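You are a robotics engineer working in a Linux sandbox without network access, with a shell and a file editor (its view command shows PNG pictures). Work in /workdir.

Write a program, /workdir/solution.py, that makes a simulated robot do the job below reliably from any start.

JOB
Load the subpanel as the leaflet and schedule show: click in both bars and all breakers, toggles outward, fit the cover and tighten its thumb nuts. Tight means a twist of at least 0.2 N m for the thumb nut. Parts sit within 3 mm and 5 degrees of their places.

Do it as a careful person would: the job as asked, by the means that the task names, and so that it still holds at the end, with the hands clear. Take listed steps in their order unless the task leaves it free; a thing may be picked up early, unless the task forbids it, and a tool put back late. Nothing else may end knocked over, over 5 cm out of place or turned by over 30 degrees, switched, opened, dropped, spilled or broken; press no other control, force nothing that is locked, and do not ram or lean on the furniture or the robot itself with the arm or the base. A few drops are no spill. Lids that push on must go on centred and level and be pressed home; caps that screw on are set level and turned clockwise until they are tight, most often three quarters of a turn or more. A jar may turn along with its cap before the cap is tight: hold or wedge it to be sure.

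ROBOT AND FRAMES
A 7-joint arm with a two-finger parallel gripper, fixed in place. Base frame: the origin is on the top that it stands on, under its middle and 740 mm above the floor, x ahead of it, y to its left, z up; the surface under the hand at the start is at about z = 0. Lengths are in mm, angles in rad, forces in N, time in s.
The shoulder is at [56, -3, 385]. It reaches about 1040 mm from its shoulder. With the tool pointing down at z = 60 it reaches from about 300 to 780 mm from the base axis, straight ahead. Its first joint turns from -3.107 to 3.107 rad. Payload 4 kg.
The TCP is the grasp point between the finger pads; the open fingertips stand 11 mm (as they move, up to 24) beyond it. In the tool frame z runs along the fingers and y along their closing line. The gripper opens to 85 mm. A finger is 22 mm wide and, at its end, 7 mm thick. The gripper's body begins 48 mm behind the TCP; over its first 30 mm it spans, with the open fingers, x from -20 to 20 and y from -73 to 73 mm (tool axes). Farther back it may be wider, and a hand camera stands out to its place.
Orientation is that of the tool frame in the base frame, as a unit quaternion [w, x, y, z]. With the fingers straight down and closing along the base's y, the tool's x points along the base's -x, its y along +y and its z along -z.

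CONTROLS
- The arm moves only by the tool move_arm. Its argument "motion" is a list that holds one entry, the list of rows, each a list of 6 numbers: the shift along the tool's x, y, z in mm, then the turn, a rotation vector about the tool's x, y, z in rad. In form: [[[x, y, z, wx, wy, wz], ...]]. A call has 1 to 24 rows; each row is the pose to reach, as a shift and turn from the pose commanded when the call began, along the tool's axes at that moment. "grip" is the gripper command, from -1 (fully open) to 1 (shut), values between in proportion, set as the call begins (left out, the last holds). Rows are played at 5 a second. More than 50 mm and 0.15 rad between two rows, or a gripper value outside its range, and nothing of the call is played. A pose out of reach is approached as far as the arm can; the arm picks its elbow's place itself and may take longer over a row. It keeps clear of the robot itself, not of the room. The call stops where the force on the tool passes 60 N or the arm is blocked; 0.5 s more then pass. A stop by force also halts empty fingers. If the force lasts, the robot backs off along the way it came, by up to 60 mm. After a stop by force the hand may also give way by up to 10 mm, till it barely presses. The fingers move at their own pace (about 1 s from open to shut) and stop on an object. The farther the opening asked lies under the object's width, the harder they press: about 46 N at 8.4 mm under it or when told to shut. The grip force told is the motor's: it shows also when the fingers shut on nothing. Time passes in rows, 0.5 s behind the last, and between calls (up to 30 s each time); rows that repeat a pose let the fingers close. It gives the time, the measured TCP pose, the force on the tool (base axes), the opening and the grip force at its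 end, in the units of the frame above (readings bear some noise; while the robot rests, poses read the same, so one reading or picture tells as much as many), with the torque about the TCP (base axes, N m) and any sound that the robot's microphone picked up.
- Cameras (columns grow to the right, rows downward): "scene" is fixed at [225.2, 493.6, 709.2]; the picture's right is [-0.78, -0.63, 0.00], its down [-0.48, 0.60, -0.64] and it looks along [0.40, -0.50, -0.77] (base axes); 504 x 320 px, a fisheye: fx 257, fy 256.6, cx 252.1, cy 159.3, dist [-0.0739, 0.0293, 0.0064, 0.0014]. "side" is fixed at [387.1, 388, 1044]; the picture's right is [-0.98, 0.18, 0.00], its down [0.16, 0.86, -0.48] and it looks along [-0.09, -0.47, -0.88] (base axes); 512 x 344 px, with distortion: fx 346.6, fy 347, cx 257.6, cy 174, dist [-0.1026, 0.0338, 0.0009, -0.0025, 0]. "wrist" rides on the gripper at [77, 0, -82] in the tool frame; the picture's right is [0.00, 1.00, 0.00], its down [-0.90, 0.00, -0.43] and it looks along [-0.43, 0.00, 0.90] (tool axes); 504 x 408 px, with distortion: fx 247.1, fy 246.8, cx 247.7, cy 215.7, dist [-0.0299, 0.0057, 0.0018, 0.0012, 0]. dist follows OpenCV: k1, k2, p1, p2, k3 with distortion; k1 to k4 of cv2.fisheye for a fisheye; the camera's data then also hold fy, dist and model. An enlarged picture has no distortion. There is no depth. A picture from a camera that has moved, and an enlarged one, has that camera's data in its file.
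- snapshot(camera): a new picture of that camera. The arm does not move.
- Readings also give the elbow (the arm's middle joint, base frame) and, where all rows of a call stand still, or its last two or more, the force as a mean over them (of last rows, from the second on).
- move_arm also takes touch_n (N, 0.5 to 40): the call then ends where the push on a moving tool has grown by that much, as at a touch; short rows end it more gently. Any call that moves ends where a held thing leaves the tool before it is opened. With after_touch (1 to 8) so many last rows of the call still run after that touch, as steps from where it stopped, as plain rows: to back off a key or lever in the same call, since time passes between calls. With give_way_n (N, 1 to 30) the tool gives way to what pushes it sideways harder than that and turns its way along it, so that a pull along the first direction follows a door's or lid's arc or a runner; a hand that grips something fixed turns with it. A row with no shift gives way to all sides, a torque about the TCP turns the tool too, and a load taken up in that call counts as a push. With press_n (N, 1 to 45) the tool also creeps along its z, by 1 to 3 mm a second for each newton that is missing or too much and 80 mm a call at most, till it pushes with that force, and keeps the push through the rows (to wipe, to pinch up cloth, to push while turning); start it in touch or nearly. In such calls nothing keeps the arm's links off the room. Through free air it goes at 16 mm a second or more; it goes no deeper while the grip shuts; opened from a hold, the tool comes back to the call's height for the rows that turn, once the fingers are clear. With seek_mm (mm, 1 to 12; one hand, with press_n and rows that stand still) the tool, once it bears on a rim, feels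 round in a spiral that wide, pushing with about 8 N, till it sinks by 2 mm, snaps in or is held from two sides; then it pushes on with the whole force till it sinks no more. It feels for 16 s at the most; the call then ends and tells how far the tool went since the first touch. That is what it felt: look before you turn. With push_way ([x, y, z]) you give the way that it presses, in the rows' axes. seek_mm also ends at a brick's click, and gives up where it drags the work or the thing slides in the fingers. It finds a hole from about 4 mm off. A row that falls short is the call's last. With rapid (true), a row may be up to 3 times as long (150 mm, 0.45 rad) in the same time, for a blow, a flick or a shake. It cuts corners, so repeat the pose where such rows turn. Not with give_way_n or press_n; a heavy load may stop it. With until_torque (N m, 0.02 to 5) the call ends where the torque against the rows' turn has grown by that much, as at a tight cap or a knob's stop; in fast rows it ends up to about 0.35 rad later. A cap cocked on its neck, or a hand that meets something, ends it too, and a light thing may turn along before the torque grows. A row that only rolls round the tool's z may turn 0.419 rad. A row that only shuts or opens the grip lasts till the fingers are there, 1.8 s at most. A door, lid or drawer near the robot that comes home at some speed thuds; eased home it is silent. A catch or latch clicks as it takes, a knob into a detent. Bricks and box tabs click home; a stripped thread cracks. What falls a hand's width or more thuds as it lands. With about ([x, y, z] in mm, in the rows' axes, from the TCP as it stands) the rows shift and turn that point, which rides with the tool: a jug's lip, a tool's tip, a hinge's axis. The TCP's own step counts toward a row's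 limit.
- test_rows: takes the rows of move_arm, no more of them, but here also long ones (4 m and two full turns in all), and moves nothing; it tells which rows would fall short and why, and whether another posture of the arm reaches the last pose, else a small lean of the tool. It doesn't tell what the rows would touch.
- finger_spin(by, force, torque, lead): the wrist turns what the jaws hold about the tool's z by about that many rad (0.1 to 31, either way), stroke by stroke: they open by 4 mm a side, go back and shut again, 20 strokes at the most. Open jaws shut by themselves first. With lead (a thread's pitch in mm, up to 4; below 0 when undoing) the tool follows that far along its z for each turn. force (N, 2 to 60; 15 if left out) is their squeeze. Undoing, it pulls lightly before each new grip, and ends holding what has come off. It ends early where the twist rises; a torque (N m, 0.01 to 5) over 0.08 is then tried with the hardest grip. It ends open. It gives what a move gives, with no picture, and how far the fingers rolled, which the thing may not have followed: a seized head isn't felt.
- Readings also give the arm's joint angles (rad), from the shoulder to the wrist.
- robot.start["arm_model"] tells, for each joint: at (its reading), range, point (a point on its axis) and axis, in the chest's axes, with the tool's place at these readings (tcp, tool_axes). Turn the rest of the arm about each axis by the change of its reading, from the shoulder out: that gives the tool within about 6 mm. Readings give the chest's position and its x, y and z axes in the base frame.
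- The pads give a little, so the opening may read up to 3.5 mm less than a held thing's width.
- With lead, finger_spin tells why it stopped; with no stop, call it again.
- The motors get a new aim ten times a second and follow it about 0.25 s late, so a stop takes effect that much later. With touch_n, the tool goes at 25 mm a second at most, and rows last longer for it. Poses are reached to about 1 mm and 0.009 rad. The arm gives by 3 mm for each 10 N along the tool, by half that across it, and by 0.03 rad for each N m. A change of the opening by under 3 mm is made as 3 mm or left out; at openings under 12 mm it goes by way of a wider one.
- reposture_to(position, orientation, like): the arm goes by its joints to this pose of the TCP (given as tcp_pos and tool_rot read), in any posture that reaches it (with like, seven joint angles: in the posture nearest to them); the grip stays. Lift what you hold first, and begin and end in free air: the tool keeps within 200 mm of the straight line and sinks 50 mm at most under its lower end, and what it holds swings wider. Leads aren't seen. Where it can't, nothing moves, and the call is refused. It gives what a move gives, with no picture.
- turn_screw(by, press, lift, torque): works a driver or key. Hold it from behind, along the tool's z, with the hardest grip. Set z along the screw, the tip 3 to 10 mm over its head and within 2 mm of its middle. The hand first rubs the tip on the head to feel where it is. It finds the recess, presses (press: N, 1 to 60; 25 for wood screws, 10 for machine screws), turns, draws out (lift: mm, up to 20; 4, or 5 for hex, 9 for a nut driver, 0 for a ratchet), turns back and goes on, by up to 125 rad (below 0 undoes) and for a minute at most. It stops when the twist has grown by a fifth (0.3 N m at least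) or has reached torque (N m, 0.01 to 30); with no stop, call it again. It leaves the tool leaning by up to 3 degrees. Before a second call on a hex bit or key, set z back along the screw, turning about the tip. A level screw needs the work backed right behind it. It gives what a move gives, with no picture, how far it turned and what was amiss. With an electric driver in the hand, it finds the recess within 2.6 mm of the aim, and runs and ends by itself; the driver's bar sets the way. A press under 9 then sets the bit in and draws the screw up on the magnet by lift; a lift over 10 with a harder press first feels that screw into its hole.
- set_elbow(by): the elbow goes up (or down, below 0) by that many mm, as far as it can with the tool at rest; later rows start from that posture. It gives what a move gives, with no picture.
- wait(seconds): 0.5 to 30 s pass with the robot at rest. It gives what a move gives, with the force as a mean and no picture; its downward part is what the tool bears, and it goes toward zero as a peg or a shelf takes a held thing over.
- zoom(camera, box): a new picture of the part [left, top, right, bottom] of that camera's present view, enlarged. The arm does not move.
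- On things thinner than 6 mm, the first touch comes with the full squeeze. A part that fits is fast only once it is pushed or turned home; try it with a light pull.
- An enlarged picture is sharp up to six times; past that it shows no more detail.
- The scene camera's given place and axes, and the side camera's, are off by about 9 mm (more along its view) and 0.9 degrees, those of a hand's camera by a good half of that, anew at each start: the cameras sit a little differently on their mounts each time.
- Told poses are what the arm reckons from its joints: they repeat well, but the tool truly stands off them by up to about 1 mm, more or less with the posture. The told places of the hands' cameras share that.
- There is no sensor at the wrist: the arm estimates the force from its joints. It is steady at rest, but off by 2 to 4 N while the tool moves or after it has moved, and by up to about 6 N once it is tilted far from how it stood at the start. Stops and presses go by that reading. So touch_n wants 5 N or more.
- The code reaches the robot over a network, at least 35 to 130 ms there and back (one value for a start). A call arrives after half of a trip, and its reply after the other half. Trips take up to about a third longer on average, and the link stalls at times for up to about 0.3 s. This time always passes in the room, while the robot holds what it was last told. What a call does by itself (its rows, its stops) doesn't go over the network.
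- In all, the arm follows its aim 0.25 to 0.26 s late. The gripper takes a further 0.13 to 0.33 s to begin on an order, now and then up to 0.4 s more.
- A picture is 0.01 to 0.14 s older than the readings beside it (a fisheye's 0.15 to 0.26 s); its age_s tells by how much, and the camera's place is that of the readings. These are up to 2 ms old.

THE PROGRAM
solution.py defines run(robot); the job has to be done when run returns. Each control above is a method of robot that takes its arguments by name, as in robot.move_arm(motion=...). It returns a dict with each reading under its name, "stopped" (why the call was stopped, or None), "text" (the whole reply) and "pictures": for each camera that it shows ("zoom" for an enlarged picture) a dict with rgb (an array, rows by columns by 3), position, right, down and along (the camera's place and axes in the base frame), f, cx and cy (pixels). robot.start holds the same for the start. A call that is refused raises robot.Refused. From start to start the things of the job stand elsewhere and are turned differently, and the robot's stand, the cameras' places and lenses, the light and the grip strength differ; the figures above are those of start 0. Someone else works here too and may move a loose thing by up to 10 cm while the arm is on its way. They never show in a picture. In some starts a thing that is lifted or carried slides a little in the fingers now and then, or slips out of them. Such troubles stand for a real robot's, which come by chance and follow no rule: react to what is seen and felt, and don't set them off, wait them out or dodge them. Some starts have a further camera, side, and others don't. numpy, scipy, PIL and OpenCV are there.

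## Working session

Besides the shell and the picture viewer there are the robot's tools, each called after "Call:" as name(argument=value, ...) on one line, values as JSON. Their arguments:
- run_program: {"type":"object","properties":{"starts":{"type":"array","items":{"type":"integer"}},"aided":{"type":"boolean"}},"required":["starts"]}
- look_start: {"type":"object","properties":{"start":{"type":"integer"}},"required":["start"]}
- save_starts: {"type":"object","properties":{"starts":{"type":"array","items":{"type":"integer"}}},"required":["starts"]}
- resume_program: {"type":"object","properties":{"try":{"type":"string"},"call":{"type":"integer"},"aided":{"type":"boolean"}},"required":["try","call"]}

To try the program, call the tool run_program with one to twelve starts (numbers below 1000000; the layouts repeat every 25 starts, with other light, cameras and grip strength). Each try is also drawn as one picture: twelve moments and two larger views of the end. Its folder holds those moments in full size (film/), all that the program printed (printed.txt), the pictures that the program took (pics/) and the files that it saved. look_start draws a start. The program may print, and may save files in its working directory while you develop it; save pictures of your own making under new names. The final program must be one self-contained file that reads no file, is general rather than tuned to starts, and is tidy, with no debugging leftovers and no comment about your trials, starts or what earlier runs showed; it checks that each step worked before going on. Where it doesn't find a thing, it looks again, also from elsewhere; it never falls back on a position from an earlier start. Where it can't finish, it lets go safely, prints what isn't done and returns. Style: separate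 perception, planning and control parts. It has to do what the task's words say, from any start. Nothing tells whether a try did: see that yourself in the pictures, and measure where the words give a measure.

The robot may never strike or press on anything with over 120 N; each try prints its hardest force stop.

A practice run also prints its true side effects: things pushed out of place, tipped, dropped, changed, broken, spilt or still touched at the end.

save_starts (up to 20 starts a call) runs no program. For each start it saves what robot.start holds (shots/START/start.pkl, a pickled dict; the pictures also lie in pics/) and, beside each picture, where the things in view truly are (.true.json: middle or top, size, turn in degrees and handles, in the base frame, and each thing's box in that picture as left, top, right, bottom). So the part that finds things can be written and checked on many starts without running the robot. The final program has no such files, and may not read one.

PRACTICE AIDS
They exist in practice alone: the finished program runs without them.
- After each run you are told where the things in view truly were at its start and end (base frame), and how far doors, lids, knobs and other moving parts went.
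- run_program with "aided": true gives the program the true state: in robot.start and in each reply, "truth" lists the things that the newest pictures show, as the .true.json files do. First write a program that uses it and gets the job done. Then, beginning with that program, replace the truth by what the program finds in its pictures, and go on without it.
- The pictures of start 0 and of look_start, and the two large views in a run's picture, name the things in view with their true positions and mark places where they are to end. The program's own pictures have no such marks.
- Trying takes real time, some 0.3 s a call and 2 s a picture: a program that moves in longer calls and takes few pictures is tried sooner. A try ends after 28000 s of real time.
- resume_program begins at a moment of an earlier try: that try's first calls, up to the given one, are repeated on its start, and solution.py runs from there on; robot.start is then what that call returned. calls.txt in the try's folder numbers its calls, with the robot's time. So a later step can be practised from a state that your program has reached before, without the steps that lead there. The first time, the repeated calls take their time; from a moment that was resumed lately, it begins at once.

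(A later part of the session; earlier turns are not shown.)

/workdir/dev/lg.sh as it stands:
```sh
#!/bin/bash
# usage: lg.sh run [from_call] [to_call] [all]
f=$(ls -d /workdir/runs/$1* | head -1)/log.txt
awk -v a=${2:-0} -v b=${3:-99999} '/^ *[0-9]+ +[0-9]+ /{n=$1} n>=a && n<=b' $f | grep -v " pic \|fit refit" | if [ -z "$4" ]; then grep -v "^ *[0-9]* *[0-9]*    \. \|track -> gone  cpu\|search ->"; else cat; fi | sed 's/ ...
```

```bash
cd /workdir && cat src/e_plan.py
```

```text
# ======================================================================================
# Planning: the arm's reach and its routes
# ======================================================================================

SHOULDER = np.array([60.0, 0.0, 384.8])
UPPER_ARM, FOREARM, WRIST = 420.8, 314.3, 309.5
NEAREST, FARTHEST = 251.0, 720.0        # the wrist's centre from the shoulder
LEAST_LEAN = 0.17                       # of the upper arm, in rad: more upright, the elbow wanders off
DOWN = turn(Y, 180) @ turn(Z, 180)      # fingers down, camera ahead


class Setback(Exception):
    """A step can't be done, or didn't work, as things stand."""


class Missing(Setback):
    """A part is nowhere to be seen."""


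class Posture:
    """How the arm stands, with its elbow up, for each of many poses of the tool."""

    def __init__(self, tools):
        tools = np.reshape(tools, (-1, 4, 4))
        self.wrist = tools[:, :3, 3] - WRIST * tools[:, :3, 2]
        arm = self.wrist - SHOULDER
        self.span = np.linalg.norm(arm, axis=1)
        self.swing = np.arctan2(arm[:, 1], arm[:, 0])
        bend = np.arccos(np.clip((self.span ** 2 - UPPER_ARM ** 2 - FOREARM ** 2) / (2 * UPPER_ARM * FOREARM), -1, 1))
        self.lean = (np.arccos(arm[:, 2] / self.span)
                     - np.arctan2(FOREARM * np.sin(bend), UPPER_ARM + FOREARM * np.cos(bend)))
        forearm = Rotation.from_euler('ZY', np.column_stack([self.swing, self.lean + bend])).as_matrix()
        self.elbow = self.wrist - FOREARM * forearm[:, :, 2]
        m = forearm.transpose(0, 2, 1) @ tools[:, :3, :3] * [-1, -1, 1]
        self.flex = np.arccos(np.clip(m[:, 2, 2], -1, 1))
        self.tuck = m[:, 0, 2]      # how far the hand bends inward; bent outward, the wrist is apt to flip over
        self.roll = -np.arctan2(m[:, 1, 0] - m[:, 0, 1], m[:, 0, 0] + m[:, 1, 1])
        self.wring = -np.arctan2(m[:, 1, 2], self.tuck) * np.minimum(1, self.flex / 0.4)

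    @property
    def room(self):
        """How far the arm is from the nearest of its limits, in steps of 3 mm or 0.02 rad."""
        angles = [self.lean - LEAST_LEAN, 2.6 - abs(self.swing), 1.9 - self.flex, self.tuck + 0.1 * self.flex ** 2,
                  2.8 - abs(self.roll), 2.8 - abs(self.roll - self.wring)]
        return np.minimum(np.min(angles, axis=0) / 0.02, np.minimum(self.span - NEAREST, FARTHEST - self.span) / 3)

    def strain(self, reserve=0.0):
        """Grows toward the joints' ends; infinite where less room is left than the reserve."""
        excess = np.maximum([abs(self.roll - self.wring) - 1.5, abs(self.wring) - 0.6, NEAREST + 15 - self.span,
                             self.span - FARTHEST + 40, 0.35 - self.lean, 0.2 - self.tuck], 0)
        return np.where(self.room > reserve, [0.33, 0.5, 2e-3, 3e-4, 10, 10] @ excess ** 2, np.inf)

    def forearm_gap(self, obstacles):
        points = np.linspace(self.wrist, self.elbow, 5).reshape(-1, 3)
        tall = obstacles[obstacles.middle[:, 2] + np.linalg.norm(obstacles.half, axis=1) > 150]
        return tall.distance(points).min(0, initial=1e3).reshape(5, -1).min(0) - 50


def within_reach(tools):
    """The tool's poses, each moved outward or inward just as far as the arm needs."""
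    arm = tools[:, :3, 3] - WRIST * tools[:, :3, 2] - SHOULDER
    out = np.linalg.norm(arm[:, :2], axis=1)
    least, most = (np.sqrt(np.maximum(span ** 2 - arm[:, 2] ** 2, 0)) for span in (NEAREST, FARTHEST))
    drop = arm[:, 2] - UPPER_ARM * np.cos(LEAST_LEAN)
    least = np.maximum(least, UPPER_ARM * np.sin(LEAST_LEAN) + np.sqrt(np.maximum(FOREARM ** 2 - drop ** 2, 0)))
    tools = tools.copy()
    tools[:, :2, 3] += unit(arm[:, :2]) * (np.clip(out, np.maximum(least, 150), most) - out)[:, None]
    return tools


def coordinates(tool):
    """A pose as swing, distance and height of the wrist, tilt against the upright, and roll."""
    wrist = tool[:3, 3] - WRIST * tool[:3, 2] - SHOULDER
    swing = np.arctan2(wrist[1], wrist[0])
    local = twist(-swing * Z) @ tool
    tilt = unit(np.cross(-Z, local[:3, 2])) * np.arccos(np.clip(-local[2, 2], -1, 1))
    roll = np.radians(bearing((twist(-tilt) @ local)[:3, 0]))
    return np.r_[swing, apply(twist(-swing * Z), tool[:3, 3] - SHOULDER), tilt[:2], roll]


def sweep(start, end, count):
    """Poses from one set of coordinates to another, both included."""
    steps = np.linspace(start, end, count)
    swing = Rotation.from_rotvec(np.outer(steps[:, 0], Z))
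    tilt = Rotation.from_rotvec(np.pad(steps[:, 4:6], ((0, 0), (0, 1))))
    tools = np.tile(SAME, (count, 1, 1))
    tools[:, :3, :3] = (swing * tilt * Rotation.from_rotvec(np.outer(steps[:, 6], Z))).as_matrix() @ DOWN[:3, :3]
    tools[:, :3, 3] = swing.apply(steps[:, 1:4]) + SHOULDER
    return tools


def travel(start, end):
    """About how far the hand goes between coordinates, with turns counted as ways too."""
    change = (end - start) * [450, 1, 1, 1, 330, 330, 200]
    return np.linalg.norm(change, axis=-1)


def plan_route(start, goal, body, obstacles):
    """Poses that take the hand, whose solid is `body`, clear of everything; and its gap at each."""
    if body.gaps(goal, obstacles)[0] < -1.5:
        raise Setback('something is in the way')
    for narrows in (10, 90):
        if route := find_route(start, goal, body, obstacles + TABLE, narrows):
            return route
    raise Setback('there is no clear route')


def find_route(start, goal, body, obstacles, narrows):
    """A route that has as little room as its ends only within `narrows` mm of them, if there is one."""
    ends = np.array([start, goal])
    end_gaps, start_room = np.minimum(body.gaps(ends, obstacles), 20) - 1.5, Posture(start).room[0]
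    arm_gap = min(Posture(start).forearm_gap(obstacles)[0] - 3, 10)

    def leg(a, b):
        wanted = sweep(a, b, int(travel(a, b) / 9) + 2)
        tools = within_reach(wanted)
        offsets = np.linalg.norm(tools[:, None, :3, 3] - ends[:, :3, 3], axis=2)
        tools[offsets.min(1) < 1] = wanted[offsets.min(1) < 1]
        posture, gaps = Posture(tools), body.gaps(tools, obstacles, 40)
        needed = np.minimum((end_gaps + 0.2 * np.maximum(offsets - narrows, 0)).min(1), 20)
        reached = (posture.room > np.minimum(start_room - 3 + offsets[:, 0] / 40, -1.5)) | (offsets[:, 0] < 25)
        clear = (gaps >= needed) & (posture.forearm_gap(obstacles) > arm_gap)
        return (tools, gaps) if (reached & clear).all() else None

    nodes = [coordinates(start), coordinates(goal)]
    for tool in (start, goal):
        offsets = [height * Z for height in (30, 70, 120, 190, 280)] + [-80 * tool[:3, 2], -160 * tool[:3, 2]]
        offsets += [110 * heading(angle) + height * Z for angle in range(0, 360, 60) for height in (20, 90)]
        stops = [coordinates(via) for via in within_reach(np.array([shift(offset) @ tool for offset in offsets]))]
        nodes += stops + [stop * [1, 1, 1, 1, 0, 0, 1] for stop in stops[1:5]] + [stops[4] * [1, 1, 1, 1, 0, 0, 0]]
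    nodes = np.array(nodes)
    lengths = travel(nodes[:, None], nodes[None]) + 25
    stuck = [k for k in range(2, len(nodes)) if leg(nodes[k], nodes[k]) is None]
    lengths[stuck], lengths[:, stuck] = np.inf, np.inf
    legs = {}
    for _ in range(400):
        costs, before = dijkstra(lengths, indices=1, return_predecessors=True)
        if np.isinf(costs[0]):
            break
        node, route = 0, []
        while node != 1:
            pair = node, before[node]
            if pair not in legs:
                legs[pair] = leg(nodes[node], nodes[before[node]])
            if legs[pair] is None:
                lengths[pair] = lengths[pair[::-1]] = np.inf
                break
            route.append(legs[pair])
            node = before[node]
        else:
            return route
    return None


def camera_poses(target, toward_eye, distance):
    """Poses of the tool that show the target from that side, in the picture's part beyond the fingers."""
    ahead = frame(target + distance * toward_eye, X, -toward_eye)
    return np.array([ahead @ turn(Z, roll) @ turn(X, -8) @ inverse(CAMERA_ON_TOOL) for roll in range(0, 360, 20)])


def lookouts(targets, sides, distance, start, opening, obstacles, blockers=Boxes(), roll=None):
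    """Poses of the tool for a picture of these points, best first; `sides` are (way to the eye, drawback)."""
    middle, options = targets.mean(0), []
    for toward_eye, drawback in sides:
        tools = camera_poses(middle, toward_eye, distance)
        posture = Posture(tools)
        cost = drawback + posture.strain() + 4 * blockers.hide(targets, middle + distance * toward_eye).mean()
        cost += (travel(coordinates(start), np.array([coordinates(tool) for tool in tools])) / 800 if roll is None
                 else 3 * abs(posture.roll - roll))
        cost[np.minimum(hand(opening).gaps(tools, obstacles + TABLE), posture.forearm_gap(obstacles)) < 25] = np.inf
        options.append((cost.min(), tools[cost.argmin()]))
    return [tool for cost, tool in sorted(options, key=lambda option: option[0]) if np.isfinite(cost)]


def overlook(swing, distance=480):
    """A pose high over everything, from which the camera sees the worktop on that side."""
    return shift(SHOULDER * X + distance * heading(swing) + 400 * Z) @ turn(Z, swing) @ turn(Y, -12) @ DOWN


def slanted(degrees, toward):
    return np.cos(np.radians(degrees)) * Z + np.sin(np.radians(degrees)) * unit(toward)


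def facing(normal):
    """Sides from which to look at a face."""
    return [(slanted(slant, heading(bearing(normal) + aside)), abs(slant - 50) / 40 + abs(aside) / 40)
            for slant in (30, 40, 50, 60) for aside in (-40, -20, 0, 20, 40)] if abs(normal[2]) < 0.5 else FROM_ABOVE


def sides_near(way):
    """Sides from which to look, the better the nearer they are to this one."""
    return [(way, 0.0)] + [(side, 5 * np.linalg.norm(side - way)) for side, _ in FROM_ABOVE]


FROM_ABOVE = [(Z, 0.0)] + [(slanted(slant, heading(angle)), slant / 40)
                           for slant in (18, 36) for angle in range(0, 360, 45)]


# ======================================================================================
# Planning: grips, and setting a part down on the way to turn it over
# ======================================================================================

APPROACH = 35.0     # the hand comes to a grip, and leaves it, along the fingers over this distance


def by_size(grips, in_panel=False):
    """Each width and opening that occurs among some grips, and which of them have it."""
    sizes = np.array([(int(grip.width), grip.opening(in_panel)) for grip in grips])
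    return [(*size, (sizes == size).all(1)) for size in np.unique(sizes, axis=0).tolist()]


def grip_costs(poses, grips, obstacles, in_panel=False, leeway=0.0, hover=20.0):
    """How awkward each grip is on the part at each pose; infinite where it can't be taken.
    A grip that is already taken gets some leeway, since it is never quite as planned."""
    poses = np.reshape(poses, (-1, 4, 4))
    if not len(poses):
        return np.zeros((0, len(grips)))
    tools = poses[:, None] @ np.array([grip.pose for grip in grips])
    backed = tools @ shift(-APPROACH * Z)
    room = np.minimum(Posture(backed).room, Posture(shift(hover * Z) @ tools).room)
    costs = np.where(room > -0.5 - leeway / 1.5, Posture(tools).strain(1 - leeway), np.inf).reshape(len(poses), -1)
    costs += np.array([grip.drawback for grip in grips]) + (5 if in_panel else 1.2) * (1 + tools[..., 2, 2])
    costs[tools[..., 2, 2] > (-0.7 if in_panel else 0.05) + 0.02 * leeway] = np.inf
    obstacles = obstacles + TABLE
    for width, opening, mine in by_size(grips, in_panel):
        for body, where in ((fingers(width), tools), (hand(opening), tools), (hand(opening), backed)):
            chosen = np.isfinite(costs) & mine
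            if chosen.any():
                gaps = body.gaps(where[chosen], obstacles, 12)
                costs[chosen] += np.where(gaps > (1 if in_panel else 2) - leeway, (12 - gaps) / 30, np.inf)
    chosen = np.isfinite(costs)
    if chosen.any():
        costs[chosen] += np.where(Posture(tools[chosen]).forearm_gap(obstacles) > 15, 0, np.inf)
    return costs


def makeshift(grip, pose):
    """A grip as it is, less deep, or turned a little, and clear of the table: ways out of a tight spot."""
    turns = [(X, 0)] + [(axis, side * angle) for axis, angles in ((X, (7, 14)), (Y, (5, 10)), (Z, (6, 12, 18, 24)))
                        for angle in angles for side in (-1, 1)]
    for (axis, angle), back in itertools.product(turns, (0, 5)):
        tool = grip.pose @ about((fingertip(grip.width) - 7) * Z, turn(axis, angle)) @ shift(-back * Z)
        skew = abs(angle) * (axis is not Y)
        variant = Grip(tool, grip.width, grip.drawback + skew / 15 + back / 10, False, 2 + skew / 2)
        rise = 1.5 - (fingers(variant.opening()) + fingers(int(grip.width))).at(pose @ tool).corners()[:, 2].min()
        if rise < 5.5:
            yield replace(variant, pose=shift(max(rise, 0) * pose[2, :3]) @ tool)


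def nips(shape, pose):
    """Grips from above on any two opposite faces of a part's bulk, even if only by a corner."""
    body, grips = shape.body, []
    bulk = body[body.half.prod(1) > 0.15 * body.half.prod(1).max()]
    for (middle, half, axes), k in itertools.product(zip(bulk.middle, bulk.half, bulk.axes), range(3)):
        spans = [np.outer(np.linspace(-half[j], half[j], min(int(half[j] / 3) + 1, 13)), axes[:, j])
                 for j in (k - 1, k - 2)]
        for (sin, cos), a, b in itertools.product(map(sine_cosine, range(0, 360, 15)), *spans):
            toward_hand, tip = sin * axes[:, k - 1] + cos * axes[:, k - 2], middle + a + b
            if pose[2, :3] @ toward_hand > 0.4 and half[k] < 39:
                lever = np.linalg.norm(tip + 10 * toward_hand - shape.middle)
                grips += pinches(axes[:, k], 2 * half[k], toward_hand, tip, 1 + lever / 20, False)
    return [replace(grip, play=2) for grip in grips]


def take_hold(grips, body):
    """Tells for each grip whether the open fingers pass a solid, and both pads then find it."""
    tools, sound = np.array([grip.pose for grip in grips]), np.zeros(len(grips), bool)
    for width, opening, mine in by_size(grips):
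        pad = box(9, (width / 2 - 6, width / 2), (fingertip(width) - 30, fingertip(width) - 4))
        sound[mine] = ((fingers(opening).gaps(tools[mine], body) > 1) & (pad.gaps(tools[mine], body) < -1.5)
                       & (pad.at(turn(Z, 180)).gaps(tools[mine], body) < -1.5))
    return sound


def free_spots(scene, part, count=5):
    """Roomy spots on the table, within easy reach and not far out of the part's way."""
    grid = np.array([(x, y, 0) for x in range(-520, 521, 20) for y in range(-280, 341, 20)])
    spots = apply(scene.panel, grid)
    room = scene.solids(without=part).distance(spots + 10 * Z).min(0)
    out = np.linalg.norm(spots[:, :2] - SHOULDER[:2], axis=1)
    detour = sum(np.linalg.norm(spots - point, axis=1) for point in (part.middle, scene.panel[:3, 3]))
    cost = detour / 400 + np.maximum(abs(out - 450) - 60, 0) / 50 + np.maximum(130 - room, 0) / 30
    cost[(room < 62) | (abs(np.arctan2(spots[:, 1], spots[:, 0] - SHOULDER[0])) > 2.1)] = np.inf
    chosen = []
    while len(chosen) < count and np.isfinite(cost.min()):
        chosen.append((spots[cost.argmin()], cost.min()))
        cost[np.linalg.norm(spots - chosen[-1][0], axis=1) < 90] = np.inf
    return chosen


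def drop_offs(scene, part, held):
    """Poses of the tool, best first, from which a part can be lowered onto the table just as it is held."""
    reach = (fingers(int(held.width)) + part.model.shape.body.at(inverse(held.pose))).corners()[:, 2].max()
    tools = np.reshape([shift(spot + (reach + 25) * Z) @ turn(Z, yaw) @ DOWN
                        for spot, _ in free_spots(scene, part) for yaw in range(0, 360, 90)], (-1, 4, 4))
    return tools[np.argsort(Posture(tools).strain())] if len(tools) else tools


class Transfer:
    """The cheapest chain of grips and stops on the table that takes a part to its place, or,
    with no place, just out of the way."""
    STOP = 2.0

    def __init__(self, scene, part, place):
        self.model, self.obstacles = part.model, scene.solids(without=part)
        self.goals = place.seats(scene.panel) if place else []
        stops = [(shift(spot) @ turn(Z, yaw) @ rest, cost / 3) for spot, cost in free_spots(scene, part)
                 for rest in part.model.rests(part.model.parked) for yaw in range(0, 360, 30)]
        stops = [(pose, cost) for pose, cost in stops if part.model.shape.body.gaps(pose, self.obstacles)[0] > 10]
        self.poses = np.array(self.goals + [pose for pose, _ in stops])
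        self.costs = self.costs_at_targets(self.model.grips)
        toll = np.array([0.0] * len(self.goals) + [self.STOP + cost for _, cost in stops])
        self.remaining = np.where(toll > 0, np.inf, 0) if place else toll
        for _ in range(4):
            self.once_held = (self.costs + self.remaining[:, None]).min(0)
            if place:
                self.remaining = np.where(toll > 0, toll + (self.costs + self.once_held).min(1), 0)

    def costs_at_targets(self, grips, leeway=0.0):
        unfit = [0 if grip.firm else np.inf for grip in grips]
        return np.vstack([grip_costs(self.goals, grips, self.obstacles, True, leeway, self.model.hover) + unfit,
                          grip_costs(self.poses[len(self.goals):], grips, self.obstacles, False, leeway)])

    def grips(self, part):
        """The grips that can be taken on the part as it lies, best first."""
        grips = list(self.model.grips)
        costs = grip_costs(part.pose, grips, self.obstacles)[0] + (np.inf if part.lodged else self.once_held)
        if np.isfinite(costs).sum() < 3:
            shape = self.model.shape
            others = [variant for grip in grips for variant in makeshift(grip, part.pose)] + nips(shape, part.pose)
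            roomy, tight = (grip_costs(part.pose, others, self.obstacles, False, leeway)[0] for leeway in (0, 1.2))
            now = np.where(take_hold(others, shape.body), np.minimum(roomy, tight + 3), np.inf)
            best = np.argsort(now)[:400]
            others = [others[k] for k in best]
            later = (self.costs_at_targets(others, leeway=0.5) + self.remaining[:, None]).min(0, initial=np.inf)
            grips, costs = grips + others, np.r_[costs, now[best] + later + 2]
        return [grips[k] for k in np.argsort(costs) if np.isfinite(costs[k])]

    def targets(self, held):
        """Where to take the part, which is held like this, best first, and whether that is its place."""
        costs = self.costs_at_targets([held], leeway=1.5)[:, 0] + self.remaining
        return [(self.poses[k], k < len(self.goals)) for k in np.argsort(costs) if np.isfinite(costs[k])]


def longest_stroke(nut, grip, obstacles):
    """The yaw of the grip on the nut from which it can be turned farthest clockwise, and how far."""
    yaws = np.arange(360, -360, -10)
    tools = np.array([nut @ turn(Z, yaw) @ grip.pose for yaw in yaws])
    posture, best, run = Posture(tools), (0, 0), 0
    free = (hand(grip.opening()).gaps(tools, obstacles) > 1.5) & (posture.forearm_gap(obstacles) > 15)
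    free &= posture.room > 0
    for k in range(1, len(yaws)):
        run = run + 10 if free[k - 1] and free[k] else 0
        best = max(best, (run, yaws[k] + run))
    return best[::-1]


def plan_strokes(nut, obstacles):
    """The grip at which each stroke on a nut begins, and the stroke's length in degrees. That is a little
    short of a multiple of the nut's flats, so that the next stroke finds them square to the jaws."""
    grips = tilted_grips(25, 6, range(0, 41, 5), [0], lead=19)
    options = [(grip, *longest_stroke(nut, grip, obstacles)) for grip in grips]
    grip, yaw, length = max(options, key=lambda option: min(option[2], 270) / (1 + 2 * option[0].drawback))
    if length < 40:
        raise Setback('there is no room to turn the nut')
    return Grip(turn(Z, yaw) @ grip.pose, grip.width), min((length + 5) // 45, 6) * 45 - 5


def centred(nut, grip, tool):
    """Where a nut stands, given that jaws shut on it are drawn to its middle along their closing line."""
    closing = unit(tool[:3, 1] * (X + Y))
    return shift(closing * (closing @ (tool @ inverse(grip.pose) - nut)[:3, 3])) @ nut


def stroke(nut, grip, start, end):
    """The poses that turn a nut from one clockwise angle to another and follow its thread."""
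    angles = np.linspace(start, end, int(abs(end - start) / 8) + 2)
    return [nut @ shift(-angle / 360 * Z) @ turn(Z, -angle) @ grip.pose for angle in angles[1:]]
```

```bash
cd /workdir && cat src/d_search.py
```

```text
# ======================================================================================
# Perception: searching the table for things
# ======================================================================================

def shade(rgb):
    """Lightness, warmth (red over blue) and greenness of colours, each on a log scale."""
    return np.log(np.asarray(rgb, np.float32) + 8) @ np.float32([[1 / 3, 1, -0.5], [1 / 3, 0, 1], [1 / 3, -1, -0.5]])


def table_shade(views):
    """The shade of the wooden top, which makes up the warmer part of the ground round the robot."""
    ground = np.array([radius * heading(angle) for radius in range(200, 600, 20) for angle in range(-90, 90, 3)])
    shades = np.vstack([shade(view.colours(ground[view.shows(ground, Boxes())])) for view in views])
    return np.median(shades[shades[:, 1] > np.percentile(shades[:, 1], 45)], axis=0)


class PlanMap:
    """The edges and tints that several pictures agree on, as seen from straight above, level by level."""
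    WAYS = 12
    GREY, NOT_GREY, WARM, NOT_WARM = range(WAYS, WAYS + 4)

    def __init__(self, views, table, low, high, cell, blockers=Boxes()):
        self.views, self.table, self.blockers = views, table, blockers
        self.low, self.cell = np.array(low[:2], float), cell
        self.size = ((np.array(high[:2]) - self.low) / cell).astype(int) // 4 * 4
        self.levels = {}

    def layer(self, view, height):
        """One picture laid flat at this height: edge directions (as doubled angles), warmth and weight."""
        columns, rows = ((np.arange(n // 4) * 4 + 1.5) * self.cell + start for n, start in zip(self.size, self.low))
        points = np.stack(np.meshgrid(columns, rows, height), -1)[:, :, 0]
        steepness = unit(view.eye - points)[..., 2]
        usable = view.frames(points, 6) & (steepness > 0.55)
        if not usable.any():
            return 0.0
        usable[usable] = ~(view.fingers.grown(3) + self.blockers).hide(points[usable], view.eye)
        weight = cv2.erode((usable * steepness ** 4).astype(np.float32), np.ones((2, 2)))
        pixels, weight = (cv2.resize(a.astype(np.float32), self.size) for a in (view.project(points), weight))
        per_cell = self.cell * view.focal[0] / (view.eye[2] - height)
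        flat = view.sample(cv2.GaussianBlur(view.tone, (0, 0), 0.4 * per_cell), pixels)
        dx, dy = cv2.Sobel(flat, -1, 1, 0, scale=1 / 8), cv2.Sobel(flat, -1, 0, 1, scale=1 / 8)
        xx, yy, xy = (cv2.transform(a * b, np.ones((1, 3))) for a, b in ((dx, dx), (dy, dy), (dx, dy)))
        energy = xx + yy + 0.45 ** 2
        warmth = 2 * np.log(flat[..., 0] / flat[..., 2]) - self.table[1]
        return np.stack([(xx - yy) / energy, 2 * xy / energy, warmth, np.ones_like(xx)]) * weight

    def level(self, height):
        """Votes (up to 100) in each cell for an edge facing each of the ways, and for the tints."""
        if height not in self.levels:
            total = np.zeros((4, *self.size[::-1]), np.float32)
            for view in self.views:
                total += self.layer(view, height)
            cos, sin, warmth, sure = total / (total[3] + 0.03)
            doubled = 2 * np.pi * np.arange(self.WAYS) / self.WAYS
            edges = [np.maximum(cos * np.cos(a) + sin * np.sin(a), -0.2) for a in doubled]
            grey, warm = (np.clip(10 * sign * warmth - 1.4, -1, 1) * sure for sign in (-1, 1))
            self.levels[height] = [(100 * image).astype(np.int16) for image in edges + [grey, -grey, warm, -warm]]
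        return self.levels[height]

    def match(self, shape, rest, count):
        """The most likely poses of a shape that rests like this."""
        points, facing, tint = plan_marks(shape, rest)
        levels = [self.level(int(round(z / 8) * 8)) for z in points[:, 2]]
        radius = np.linalg.norm(points[:, :2], axis=1).max()
        pad = int(radius / self.cell) + 2
        padded = {id(level): [np.pad(image, pad) for image in level] for level in {id(l): l for l in levels}.values()}
        width, depth = self.size
        best, best_yaw = np.zeros((depth, width), np.int16), np.zeros((depth, width), np.float32)
        for yaw in np.arange(-180, 180, np.degrees(1.5 * self.cell / radius)):
            cells = np.rint(apply(turn(Z, yaw), points)[:, :2] / self.cell).astype(int) + pad
            ways = np.rint((facing + np.radians(yaw)) / np.pi * self.WAYS).astype(int) % self.WAYS
            votes = np.zeros_like(best)
            for level, channel, (u, v) in zip(levels, np.where(tint, tint, ways), cells):
                votes += padded[id(level)][channel][v:v + depth, u:u + width]
            best_yaw[votes > best] = yaw
            np.maximum(best, votes, out=best)
        found = []
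        for _ in range(count):
            v, u = np.unravel_index(best.argmax(), best.shape)
            if best[v, u] < 15 * len(points):
                break
            pose = shift(*(self.low + self.cell * np.array([u, v])), 0) @ turn(Z, best_yaw[v, u]) @ rest
            found.append(Fit(pose, best[v, u] / 100 / len(points)))
            cv2.circle(best, (int(u), int(v)), int(max(0.3 * radius, 12) / self.cell), 0, -1)
        return found


def plan_marks(shape, rest):
    """What a resting shape shows from above: points, with the way that the edge there faces or
    else the tint to be found there. Points just round the shape are to show the table."""
    def some(rows, count):
        return np.resize(dice.permutation(rows), (count * bool(len(rows)), 5))

    dice = np.random.default_rng(0)
    points, tangents = apply(rest, shape.points), shape.tangents @ rest[:3, :3].T
    upper = shape.outline & (abs(tangents[:, 2]) < 0.1) & (points[:, 2] > 1)
    for side in range(0, 360, 90):
        eye = apply(inverse(rest), 5000 * Z + 100 * heading(side))
        upper &= ~shape.body.grown(-0.15).hide(shape.sharp + 0.5 * rest[2, :3], eye)
    marks = [some(np.column_stack([points, np.arctan2(tangents[:, 0], -tangents[:, 1]), 0 * upper])[upper], 96)]

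    body, margin = shape.body.at(rest), 2 + 0.03 * shape.radius
    spots = dice.uniform(-1, 1, (3000, 3)) * (shape.radius + 4 * margin) * (X + Y)
    tops = spots + body.top(spots)[:, None] * Z
    around = np.array([body.top(spots + margin * k * heading(a)) > 0 for k in (1, 3) for a in range(0, 360, 45)])
    warm = (shape.warm.at(rest).distance(tops) < 1.5).any(0)
    inner = around[:8].all(0) & (tops[:, 2] > 0)
    beside = around[8:].any(0) & ~around[:8].any(0) & (tops[:, 2] == 0)
    outside = PlanMap.NOT_GREY if (inner & ~warm).any() else PlanMap.NOT_WARM
    for chosen, tint in ((inner & ~warm, PlanMap.GREY), (inner & warm, PlanMap.WARM), (beside, outside)):
        marks.append(some(np.column_stack([tops, 0 * warm, tint + 0 * warm])[chosen], 32))
    marks = np.vstack(marks)
    return marks[:, :3], marks[:, 3], marks[:, 4].astype(int)


class SpaceMap:
    """Votes throughout a space for edges that the known solids don't account for, and for blank
    faces where those should show edges. With them a shape is found at any height and slant."""
    RISE, LEVELS, SLANTS = 8, 18, 260
    BLANK = PlanMap.WAYS

    def __init__(self, views, table, low, high, cell, solids):
        known = Shape(solids[np.linalg.norm(solids.half, axis=1) < 300], step=4)
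        plans = [PlanMap(pictures, table, low, high, cell, solids)
                 for pictures in (views, [view.sketch(known) for view in views])]
        heights = self.RISE * np.arange(self.LEVELS)
        seen, due = (np.stack([plan.level(height)[:self.BLANK] for height in heights], 1) for plan in plans)
        edges = np.maximum(seen, -10) * (1 - np.clip(due / 100, 0, 1))
        self.votes = np.vstack([edges, [np.minimum(due.max(0), 50) - seen.max(0)]]).astype(np.int16)
        self.low, self.cell = plans[0].low, np.array([cell, cell, self.RISE])

    def match(self, shape):
        """For each way that the shape may be turned, the pose that suits best; the likeliest first."""
        pad, found = (shape.radius / self.cell).astype(int) + 2, []
        padded = np.pad(self.votes, [(0, 0)] + [(n, n) for n in pad[::-1]])
        padded[:, :pad[2]] = -100
        _, height, depth, width = np.subtract(self.votes.shape, (0, 4, 0, 0))
        for k in range(self.SLANTS):
            slant = np.degrees(np.arccos(1 - (2 * k + 1) / self.SLANTS))
            rest = turn(Y, slant) @ turn(Z, 137.5 * k) @ shift(-shape.middle)
            points, facing = space_marks(shape, rest)
            for yaw in np.arange(0, 360, np.degrees(1.7 * self.cell[0] / shape.radius)):
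                cells = np.rint(apply(turn(Z, yaw), points) / self.cell).astype(int) + pad
                ways = np.rint((facing + np.radians(yaw)) / np.pi * PlanMap.WAYS).astype(int) % PlanMap.WAYS
                votes = np.zeros((height, depth, width), np.int16)
                for channel, (u, v, w) in itertools.zip_longest(ways, cells.tolist(), fillvalue=self.BLANK):
                    votes += padded[channel, w:w + height, v:v + depth, u:u + width]
                spot = np.unravel_index(votes.argmax(), votes.shape)[::-1] * self.cell + [*self.low, 0]
                found.append(Fit(shift(spot) @ turn(Z, yaw) @ rest, votes.max() / np.sqrt(len(points))))
        return [each.pose for each in sorted(found, key=lambda each: -each.score)]


def space_marks(shape, rest):
    """What a slanting shape shows from above: points on its edges and then on its faces, and the ways
    that the edges face."""
    def thinned(points, share):
        return np.unique(np.rint(points[:, :2] / (share * shape.radius)), axis=0, return_index=True)[1]

    eye, tangents = shape.middle + 5000 * rest[2, :3], shape.tangents @ rest[:3, :3].T
    seen = shape.outline & (abs(tangents[:, 2]) < 0.75)
    seen &= ~shape.body.grown(-0.15).hide(shape.sharp + 0.5 * rest[2, :3], eye)
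    edges = apply(rest, shape.points[seen])
    faces = np.vstack([shape.body.faces(share)[0] for share in (0.25, 0.5, 0.75)])
    faces = apply(rest, faces[~shape.body.hide(faces, eye)])
    faces = faces[np.linalg.norm((faces[:, None] - edges)[..., :2], axis=2).min(1) > 5]
    some = thinned(edges, 0.16)
    return np.vstack([edges[some], faces[thinned(faces, 0.2)]]), np.arctan2(tangents[:, 0], -tangents[:, 1])[seen][some]


def shown_share(view, shape, pose, blockers):
    return view.shows(apply(pose, shape.points[::len(shape.points) // 30 + 1]) + 0.5 * Z, blockers).mean()


def covered(view, points, blockers):
    """Tells round which points on the table a picture shows enough to find a part there."""
    framed = np.all([view.shows(points + 30 * heading(angle), Boxes()) for angle in range(0, 360, 90)], axis=0)
    return framed & view.shows(points, blockers) & (unit(view.eye - points)[:, 2] > 0.72)


def best_views(views, shape, pose, blockers, count=3):
    """The pictures that show most of a thing, and most sharply."""
    worth = np.array([shown_share(view, shape, pose, blockers) ** 2 / view.grain(pose[:3, 3]) for view in views])
    return [views[i] for i in np.argsort(-worth)[:count] if worth[i] > 0.15 * worth.max()]


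def face_shades(boxes, share, solids, views, steepest=-0.5):
    """The shades that pictures show on the faces of some boxes; `steepest` leaves out upright faces."""
    points, normals = boxes.faces(share)
    shades = [np.zeros((0, 3))]
    for view in views:
        facing = points[((unit(view.eye - points) * normals).sum(1) > 0.35) & (normals[:, 2] > steepest)]
        shades.append(shade(view.colours(facing[view.shows(facing, solids)])))
    return np.vstack(shades)


def breaker_misfits(model, pose, views, blockers, table):
    """How badly the colours of body and toggle suit each kind of breaker of this width."""
    boxes = model.shape.body.at(pose)
    body = face_shades(boxes[:2], 0.6, boxes + blockers, views, steepest=0.5)
    toggle = face_shades(boxes[2:3], 0.45, boxes + blockers, views)
    misfits = {}
    for kind in (kind for kind in KINDS if kind.model is model):
        misfits[kind] = abs(np.median(body[:, 0]) - table[0] - kind.lightness) if len(body) else 0.5
        if len(body) and len(toggle):
            seen, due = np.array([np.median(toggle, 0) - np.median(body, 0), kind.toggle]) * [0.4, 1, 2]
            misfits[kind] += np.linalg.norm(seen - due * np.clip(seen @ due / (due @ due), 0.6, 1.6))
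        else:
            misfits[kind] += 0.25
    return misfits


def screw_evidence(shape, pose, views, blockers):
    """Above 0 where the pictures show screws on the bar's top or a plain bottom, below 0 for the opposite."""
    along = np.arange(5 - shape.high[1], shape.high[1] - 5, 0.5).reshape(-1, 20)
    evidence = 0.0
    for view, (height, sign) in itertools.product(views, ((17.6, 1), (-0.2, -1))):
        points = apply(pose, along[..., None] * Y + height * Z)
        slant = sign * unit(view.eye - points[:, 10]) @ pose[:3, 2]
        usable = (slant > 0.3) & (view.grain(points[0, 0]) < 2.2 * slant)
        usable &= view.shows(points[:, 0], blockers) & view.shows(points[:, -1], blockers)
        if usable.sum() >= 3:
            profile = shade(view.colours(points[usable])).mean(0)
            ripple = np.linalg.norm(np.fft.rfft(profile, axis=0)[1:4]) / 10
            evidence += sign * np.clip(np.log(ripple / 0.025), -1, 1)
    return evidence


@dataclass(eq=False)
class Part:
    model: Model
    pose: np.ndarray
    score: float = 0.0
    misfits: dict = field(default_factory=dict)     # how badly it suits each kind
    grain: float = np.inf                           # mm per pixel in the sharpest picture of it
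    screws: float = 0.0                             # how clearly a bar's screws were seen

    @property
    def kind(self):
        return min(self.misfits, key=self.misfits.get)

    @property
    def sharp(self):
        return self.grain < (1.5 if self.model is PLATE else 1.0)

    @property
    def lodged(self):
        """Whether it lies on or against something, and not flat on the table."""
        return abs(self.pose[2, :3]).max() < 0.999 or self.body.corners()[:, 2].min() > 3.5

    @property
    def middle(self):
        return apply(self.pose, self.model.shape.middle)

    @property
    def body(self):
        return self.model.shape.body.at(self.pose)

    @property
    def hull(self):
        """The body, with the cover counted as one block."""
        return box(145, 125, (0, 18)).at(self.pose) if self.model is PLATE else self.body


def leading(guesses):
    """The guesses that are promising and not far behind a rival at the same spot."""
    middles, scores = np.array([guess.middle[:2] for guess in guesses]), np.array([guess.score for guess in guesses])
    return [guess for guess, middle in zip(guesses, middles)
            if guess.score > max(0.3, scores[np.linalg.norm(middles - middle, axis=1) < 25].max() - 0.12)]


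def judge(model, guess, views, blockers, table):
    """Fits a part near the guess. An upright breaker has the same outline either way round."""
    views = best_views(views, model.shape, guess, blockers)
    yaws = (0, 180) if model in BREAKERS and guess[2, 2] > 0.9 else (0,)
    return max((score_part(model, guess @ turn(Z, yaw), views, blockers, table) for yaw in yaws),
               key=lambda part: part.score)


def score_part(model, guess, views, blockers, table):
    """The part that fits near the guess, scored by its edges and its colours."""
    shape = model.shape
    found = fit(shape, guess, views, FLAT, 5, blockers)
    if model is KNOB:       # only the edge of its collar tells which way up a nut lies
        other = fit(shape, found.pose @ about(shape.middle, OVER), views, FLAT, 5, blockers)
        found = other if other.weight > 1.1 * found.weight + 20 else found
    part = Part(model, found.pose, misfits={kind: 0.0 for kind in KINDS if kind.model is model})
    shades = face_shades(part.body[:2] if model in BREAKERS else part.body, 0.7, part.body + blockers, views)
    if found.score > 0.2 and len(shades):
        tint = [0, 1, model is KNOB] if len(shape.warm) else [0, -1, 0]     # brass that glares turns yellow
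        tinted = (shades - table) @ tint > 0.08
        part.score = found.score * min(1, found.seen / 0.2) * min(1, tinted.mean() / 0.7)
        part.grain = min(view.grain(part.middle) for view in views)
    if part.score and model in BREAKERS:
        part.misfits = breaker_misfits(model, part.pose, views, blockers, table)
        part.score -= 0.25 * min(part.misfits[part.kind], 0.8)
    if part.score and model in BARS:
        part.screws = screw_evidence(shape, part.pose, views, blockers)
        if part.screws < 0:
            part.pose, part.screws = part.pose @ about(8.5 * Z, turn(Y, 180)), -part.screws
    return part


class Scene:
    """What is known of the worktop: the panel, the boards behind it, and the parts."""
    FAMILIES = ((PLATE,), BREAKERS, (LONG,), (SHORT,), (KNOB,))

    def __init__(self, table):
        self.table = table
        self.panel, self.boards = None, {}
        self.loose, self.fitted = [], []
        self.vanished = []      # parts that were no longer where they had been seen

    def fixtures(self):
        return solid(STAND, FENCE.at(self.panel), *(shape.body.at(pose) for shape, pose in self.boards.items()))

    def solids(self, without=None, with_panel=True):
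        parts = [part.body for part in self.loose + self.fitted if part is not without]
        return solid(self.fixtures(), *parts, *([PANEL.body.at(self.panel)] if with_panel else []))

    def assembly(self):
        """The shape of the panel with the bars and the breakers that are in it."""
        parts = solid(*(part.body for part in self.fitted if part.model in BARS + BREAKERS)).at(inverse(self.panel))
        return Shape(PANEL.body + parts, step=7, bevel=0.35, drawn=PANEL.drawn + parts)

    def count_fitted(self, part, seat):
        part.pose = seat
        self.loose.remove(part)
        self.fitted.append(part)

    def move_panel(self, pose):
        """Takes over a newer sighting of the panel, which stays flat on the table."""
        pose = flattened(pose)
        for part in self.fitted:
            part.pose = pose @ inverse(self.panel) @ part.pose
        self.panel = pose

    def region(self):
        corners = box(630, (-400, 440), 0).at(self.panel).corners()
        return np.maximum(corners.min(0)[:2], REACH[0]), np.minimum(corners.max(0)[:2], REACH[1])

    def ground(self):
        """Points all over the part of the worktop where something may lie within reach."""
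        points = apply(self.panel, [(x, y, 10) for x in range(-600, 601, 40) for y in range(-340, 421, 40)])
        taken = (self.fixtures() + PANEL_HULL.at(self.panel)).distance(points).min(0) < 15
        return points[~taken & (np.linalg.norm((points - SHOULDER)[:, :2], axis=1) < 900)]

    def candidates(self, kind, doubtful):
        """The loose parts that are of this kind, or may be for all that was seen of them."""
        family = next(family for family in self.FAMILIES if kind.model in family)
        return [part for part in self.loose
                if part.kind is kind or part.model in family and (doubtful or not part.sharp)]

    def panel_guesses(self, views):
        return [found.pose for found in PlanMap(views, self.table, *REACH, 5.0).match(PANEL, SAME, 3)]

    def find_boards(self, views):
        """Looks for the leaflet and the schedule, which stand behind the panel and face its front."""
        guesses = [self.panel @ shift(x, y, 0) for x in range(-500, 501, 40) for y in range(200, 321, 40)]
        self.boards = {}
        for shape in (LEAFLET, SCHEDULE_BOARD):
            blockers = self.fixtures() + PANEL_HULL.at(self.panel)
            fits = [fit(shape, guess, best_views(views, shape, guess, blockers, 2), FLAT, 30, blockers)
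                    for guess, gap in zip(guesses, shape.body.gaps(guesses, blockers)) if gap > -15]
            found = max(fits, key=lambda each: each.weight, default=Fit(SAME))
            if found.score > 0.35:
                self.boards[shape] = found.pose

    def track(self, views):
        """Refits the loose parts in view, and drops those that are no longer there."""
        for part in self.loose:
            blockers = self.solids(without=part)
            if max(shown_share(view, part.model.shape, part.pose, blockers) for view in views) > 0.75:
                now = judge(part.model, part.pose, views, blockers, self.table)
                if now.score > LIKELY and now.grain < 1.5 * part.grain:
                    vars(part).update(vars(now))
                elif now.score < UNLIKELY:
                    self.vanished.append(part)
        self.loose = [part for part in self.loose if part not in self.vanished]

    def search(self, views, low, high, models, thorough=False):
        """Adds the parts of these models that the pictures show in a region, or corrects them.
        A thorough search also tries the places and the ways to lie that only a fall brings about."""
        fixed, plan = self.fixtures() + PANEL_HULL.at(self.panel), None
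        for family in self.FAMILIES:
            if not any(model in models and self.due(model) for model in family):
                continue
            if PLATE in family:
                self.search_map(PlanMap(views, self.table, low, high, 5.0, fixed), family, thorough)
            else:
                plan = plan or PlanMap(views, self.table, low, high, 3.0, fixed if thorough else fixed + self.cover())
                self.search_map(plan, family, thorough)
        for model in MODELS:
            if sum(part.model is model and part.score > SURE for part in self.loose) >= self.due(model):
                self.loose = [part for part in self.loose if part.model is not model or part.score > SURE]

    def search_space(self, views, low, high, place, needed):
        """Adds and returns a part for this place that lies anyhow on or against the known things, if there is one."""
        def refit(pose):
            return fit(shape, fit(shape, pose, views, ANY_WAY, 5, solids).pose, views, ANY_WAY, 3, solids)

        def rests(poses, leeway):
            return abs(shape.body.gaps(poses, solids + TABLE)) < leeway

        model, shape, solids = place.kind.model, place.kind.model.shape, self.solids()
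        solids = solids[solids.distance((low + high)[None] / 2)[:, 0] < np.linalg.norm(high - low)]
        space = SpaceMap(views, self.table, low, high, max(3.0, shape.radius / 25), solids)
        guesses = np.array(space.match(shape)[:3000])
        guesses = [*guesses[rests(guesses, 8)][:120], *place.seats(self.panel)[:2]]
        fits = sorted(map(refit, guesses), key=lambda each: -each.weight)[:10]
        fits += [refit(each.pose @ about(shape.middle, turn(axis, 180))) for each in fits for axis in (X, Y, Z)]
        found = max((each for each in fits if rests(each.pose, 3.5)), key=lambda each: each.weight, default=Fit(SAME))
        if found.score > needed and (part := score_part(model, found.pose, views, solids, self.table)).score > UNLIKELY:
            self.loose.append(part)
            return part
        return None

    def due(self, model):
        """How many parts of this model are still to be fitted."""
        return sum(place.kind.model is model for place in PLACES) - sum(part.model is model for part in self.fitted)

    def cover(self):
        return solid(*(part.hull for part in self.loose if part.model is PLATE))

    def search_map(self, plan, family, thorough):
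        guesses = [Part(model, found.pose, found.score) for model in family
                   for rest in model.rests(model.lying + model.fallen * thorough)
                   for found in plan.match(model.shape, rest, 20 if family is BREAKERS else 6)]
        rivals = {}
        for guess in leading([guess for guess in guesses if guess.body.gaps(SAME, plan.blockers)[0] > -7]):
            beside = [part.body for part in self.loose if part.body.gaps(SAME, guess.body)[0] > -4]
            part = judge(guess.model, guess.pose, plan.views, solid(plan.blockers, *beside), self.table)
            rivals[part] = np.clip(guess.score - LIKELY, 0, 0.17) * (family is BREAKERS)
        for part in sorted(rivals, key=lambda rival: -rival.score):
            on_cover = part.model is not PLATE and part.body.gaps(SAME, self.cover())[0] < -3
            needed = SURE if on_cover else LIKELY - rivals[part]        # less where the plan speaks strongly for it
            if part.score > needed and part.body.gaps(SAME, plan.blockers)[0] > -3:
                self.admit(replace(part, pose=shift(2 * on_cover * Z) @ part.pose))

    def admit(self, part):
        """Takes a sighting in, unless it overlaps a part that is better founded."""
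        def merit(sighting):
            return sighting.score * {LONG: 0.6, SHORT: 0.6, KNOB: 0.45}.get(sighting.model, 1)

        clashes = [other for other in self.loose if part.body.gaps(SAME, other.body)[0] < -4
                   or part.model is other.model is PLATE]
        if all(merit(part) > merit(other) and part.grain < 1.5 * other.grain for other in clashes):
            self.loose = [other for other in self.loose if other not in clashes] + [part]


SURE, LIKELY, UNLIKELY = 0.5, 0.33, 0.2     # scores
PLAINLY, FAINTLY = 0.47, 0.4                # scores at which a part that may lie anyhow counts as seen
REACH = (-450, -950), (950, 950)
```

```bash
cd /workdir && W=200 dev/lg.sh 054_start434 0 140 | head -90
```

```text
 19 29 sight s=0.72 seen=0.70 [ 1.8 3.4 1. -0. -0.1 178.1]
 19 29 cal 1 [ 0.3 -0.1 0.8 -0. 0.1 0. ] [272. 106.4 -0. 0. 0. -85.3]
 22 44 sight s=0.77 seen=0.71 [ 1. -4.4 1.1 -0.2 0.2 -0. ]
 22 44 cal 2 [-1.1 1.4 2. 0.1 -0.1 0.3] [269.9 105.7 -0. -0. 0. -85.6]
 24 53 sight s=0.78 seen=0.60 [-0.3 -0.1 0.1 -0.2 0.1 0. ]
 24 53 cal 3 [-0.8 1.6 2. 0.2 -0.1 0.4] [269.8 105.9 -0. -0. 0. -85.7]
 26 61 sight s=0.77 seen=0.65 [-0.3 -0.3 -0.2 0.1 -0.2 -0. ]
 26 61 cal 4 [-1.2 1.5 1.9 0.1 -0.1 0.6] [269.8 106.1 -0. -0. 0. -85.9]
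 28 71 sight s=0.77 seen=0.61 [ 0.1 0.2 0.1 -0. -0.1 0. ]
 28 71 cal 5 [-1.1 1.5 2. 0.1 -0.1 0.6] [269.9 106.1 -0. -0. 0. -85.9]
 31 84 sight s=0.78 seen=0.62 [-0.1 -0.4 -0.1 -0. -0.1 0.1]
 31 84 cal 6 [-1. 1.6 2. 0.1 -0.1 0.5] [269.8 106.1 -0. -0. 0. -85.8]
 33 94 sight s=0.76 seen=0.65 [ 0.1 0.1 0.1 -0.2 0. -0.1]
 33 94 cal 7 [-1. 1.5 1.9 0.1 -0.2 0.7] [269.8 106.1 -0. -0. 0. -86. ]
 36 103 sight s=0.79 seen=0.61 [-0.1 -0.2 -0.1 0. -0.1 0. ]
 36 103 cal 8 [-1. 1.6 1.9 0.1 -0.2 0.7] [269.8 106.2 -0. -0. 0. -86. ]
 38 111 sight s=0.82 seen=0.72 [ 0.1 -0.6 0.1 0.1 -0.1 0. ]
 38 111 cal 9 [-1. 1.7 2. 0.2 -0.2 0.7] [269.7 106.2 -0. -0. 0. -86. ]
 38 111 measure_panel -> (True, array([-1. , 1.7, 2. , 0.2, -0.2, 0.7]), array([269.7, 106.2, -0. , -0. , 0. , -86. ])) cpu=60.5
 38 111 tour 
 81 216 survey -> 2 boards
<cover [ 260 -247 9] +z s=0.78 g=1.4>
<ground fa [122 329 12] -y s=0.74 g=1.4 mis=0.05/0.48>
<arc fault [230 537 12] +y s=0.69 g=1.4 mis=0.07/0.61>
<ground fa [-15 515 12] -y s=0.68 g=1.4 mis=0.11/0.44>
<20 A brea [ -6 340 12] +y s=0.66 g=1.3 mis=0.10/1.16>
<arc fault [135 495 12] +y s=0.65 g=1.5 mis=0.04/0.55>
<20 A brea [436 545 12] +y s=0.61 g=1.1 mis=0.19/1.52>
<range bre [340 568 25] +y s=0.61 g=1.3 mis=0.05/1.84>
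<20 A brea [421 444 12] +y s=0.57 g=1.3 mis=0.20/1.51>
<15 A brea [286 423 34] +z s=0.56 g=1.4 mis=0.13/1.61>
<15 A brea [284 340 12] -y s=0.54 g=1.6 mis=0.04/1.53>
<15 A brea [302 645 12] -y s=0.46 g=1.4 mis=0.18/1.80>
<dryer bre [395 331 25] -y s=0.45 g=1.4 mis=0.05/1.61>
<neutral b [442 -73 9] +z s=0.73 g=1.5 scr=0.8>
<ground ba [ 592 -215 7] -x s=0.72 g=1.5 scr=0.0>
<thumb nut [ 445 -282 8] +z s=0.79 g=1.5>
<thumb nut [ 595 -318 8] +z s=0.77 g=1.4> cpu=107.1
 81 216 fill ===== 0 neutral bar left holder
 81 216 inspect <neutral b [442 -73 9] +z s=0.73 g=1.5 scr=0.8>
 86 252 inspect -> <neutral b [441 -72 9] +z s=0.71 g=0.5 scr=1.5> cpu=6.0
 86 252 pick_up <neutral b [441 -72 9] +z s=0.71 g=0.5 scr=1.5>
 89 263 fit take s=0.76 seen=0.94 [-0.2 0.7 0.2 -0. 0. -0.2]
 94 269 pick_up -> w=14 tilt=0 cpu=0.1
 97 275 in_hand s=0.70 seen=0.77 w=364 [ 0.1 0.3 -0. 0. 0. -0.2] 
 97 275 carry -> place=True tilt=0 cpu=1.1
 97 275 install 
 97 275 fit install s=0.64 seen=0.34 [ 0.2 -0.1 0.2 -0. -0. 0. ]
 102 283 let_go snaps=1 pops=0
 105 287 fill ===== 1 ground bar right holder
 105 287 inspect <ground ba [ 592 -215 7] -x s=0.72 g=1.5 scr=0.0>
 110 296 inspect -> <ground ba [ 592 -215 7] -x s=0.74 g=0.2 scr=1.0> cpu=2.9
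 110 296 pick_up <ground ba [ 592 -215 7] -x s=0.74 g=0.2 scr=1.0>
 110 296 SETBACK there is no room for the fingers
 110 296 PRINT ground bar, right holder: there is no room for the fingers; trying again
 110 296 recover 
 110 296 inspect <ground ba [ 592 -215 7] -x s=0.74 g=0.2 scr=1.0>
 115 307 inspect -> <ground ba [ 592 -215 7] -x s=0.75 g=0.2 scr=1.0> cpu=2.6
 115 307 pick_up <ground ba [ 592 -215 7] -x s=0.75 g=0.2 scr=1.0>
 115 307 SETBACK there is no room for the fingers
 115 307 PRINT ground bar, right holder: there is no room for the fingers; trying again
 115 307 recover 
 115 307 inspect <ground ba [ 592 -215 7] -x s=0.75 g=0.2 scr=1.0>
 120 318 inspect -> <ground ba [ 592 -215 7] -x s=0.70 g=0.2 scr=1.0> cpu=2.4
 120 318 pick_up <ground ba [ 592 -215 7] -x s=0.70 g=0.2 scr=1.0>
 120 318 SETBACK there is no room for the fingers
 120 318 PRINT ground bar, right holder: there is no room for the fingers; trying again
 120 318 recover 
 120 318 inspect <ground ba [ 592 -215 7] -x s=0.70 g=0.2 scr=1.0>
 125 330 inspect -> <ground ba [ 592 -216 7] -x s=0.76 g=0.2 scr=1.0> cpu=2.8
 125 330 pick_up <ground ba [ 592 -216 7] -x s=0.76 g=0.2 scr=1.0>
 125 330 SETBACK there is no room for the fingers
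 125 330 PRINT ground bar, right holder: there is no room for the fingers; trying again
 125 330 recover 
 125 330 inspect <ground ba [ 592 -216 7] -x s=0.76 g=0.2 scr=1.0>
 130 342 inspect -> <ground ba [ 592 -215 7] -x s=0.77 g=0.2 scr=1.0> cpu=3.0
 130 342 pick_up <ground ba [ 592 -215 7] -x s=0.77 g=0.2 scr=1.0>
 130 342 SETBACK there is no room for the fingers
 130 342 PRINT ground bar, right holder: there is no room for the fingers; trying again
 130 342 recover 
 130 342 inspect <ground ba [ 592 -215 7] -x s=0.77 g=0.2 scr=1.0>
 135 353 inspect -> <ground ba [ 592 -215 7] -x s=0.77 g=0.2 scr=1.0> cpu=2.2
 135 353 pick_up <ground ba [ 592 -215 7] -x s=0.77 g=0.2 scr=1.0>
 135 353 SETBACK there is no room for the fingers
 135 353 PRINT ground bar, right holder: there is no room for the fingers; trying again
 135 353 recover 
 135 353 inspect <ground ba [ 592 -215 7] -x s=0.77 g=0.2 scr=1.0>
 140 364 inspect -> <ground ba [ 591 -215 7] -x s=0.76 g=0.2 scr=1.0> cpu=2.8
 140 364 pick_up <ground ba [ 591 -215 7] -x s=0.76 g=0.2 scr=1.0>
 140 364 SETBACK there is no room for the fingers
```

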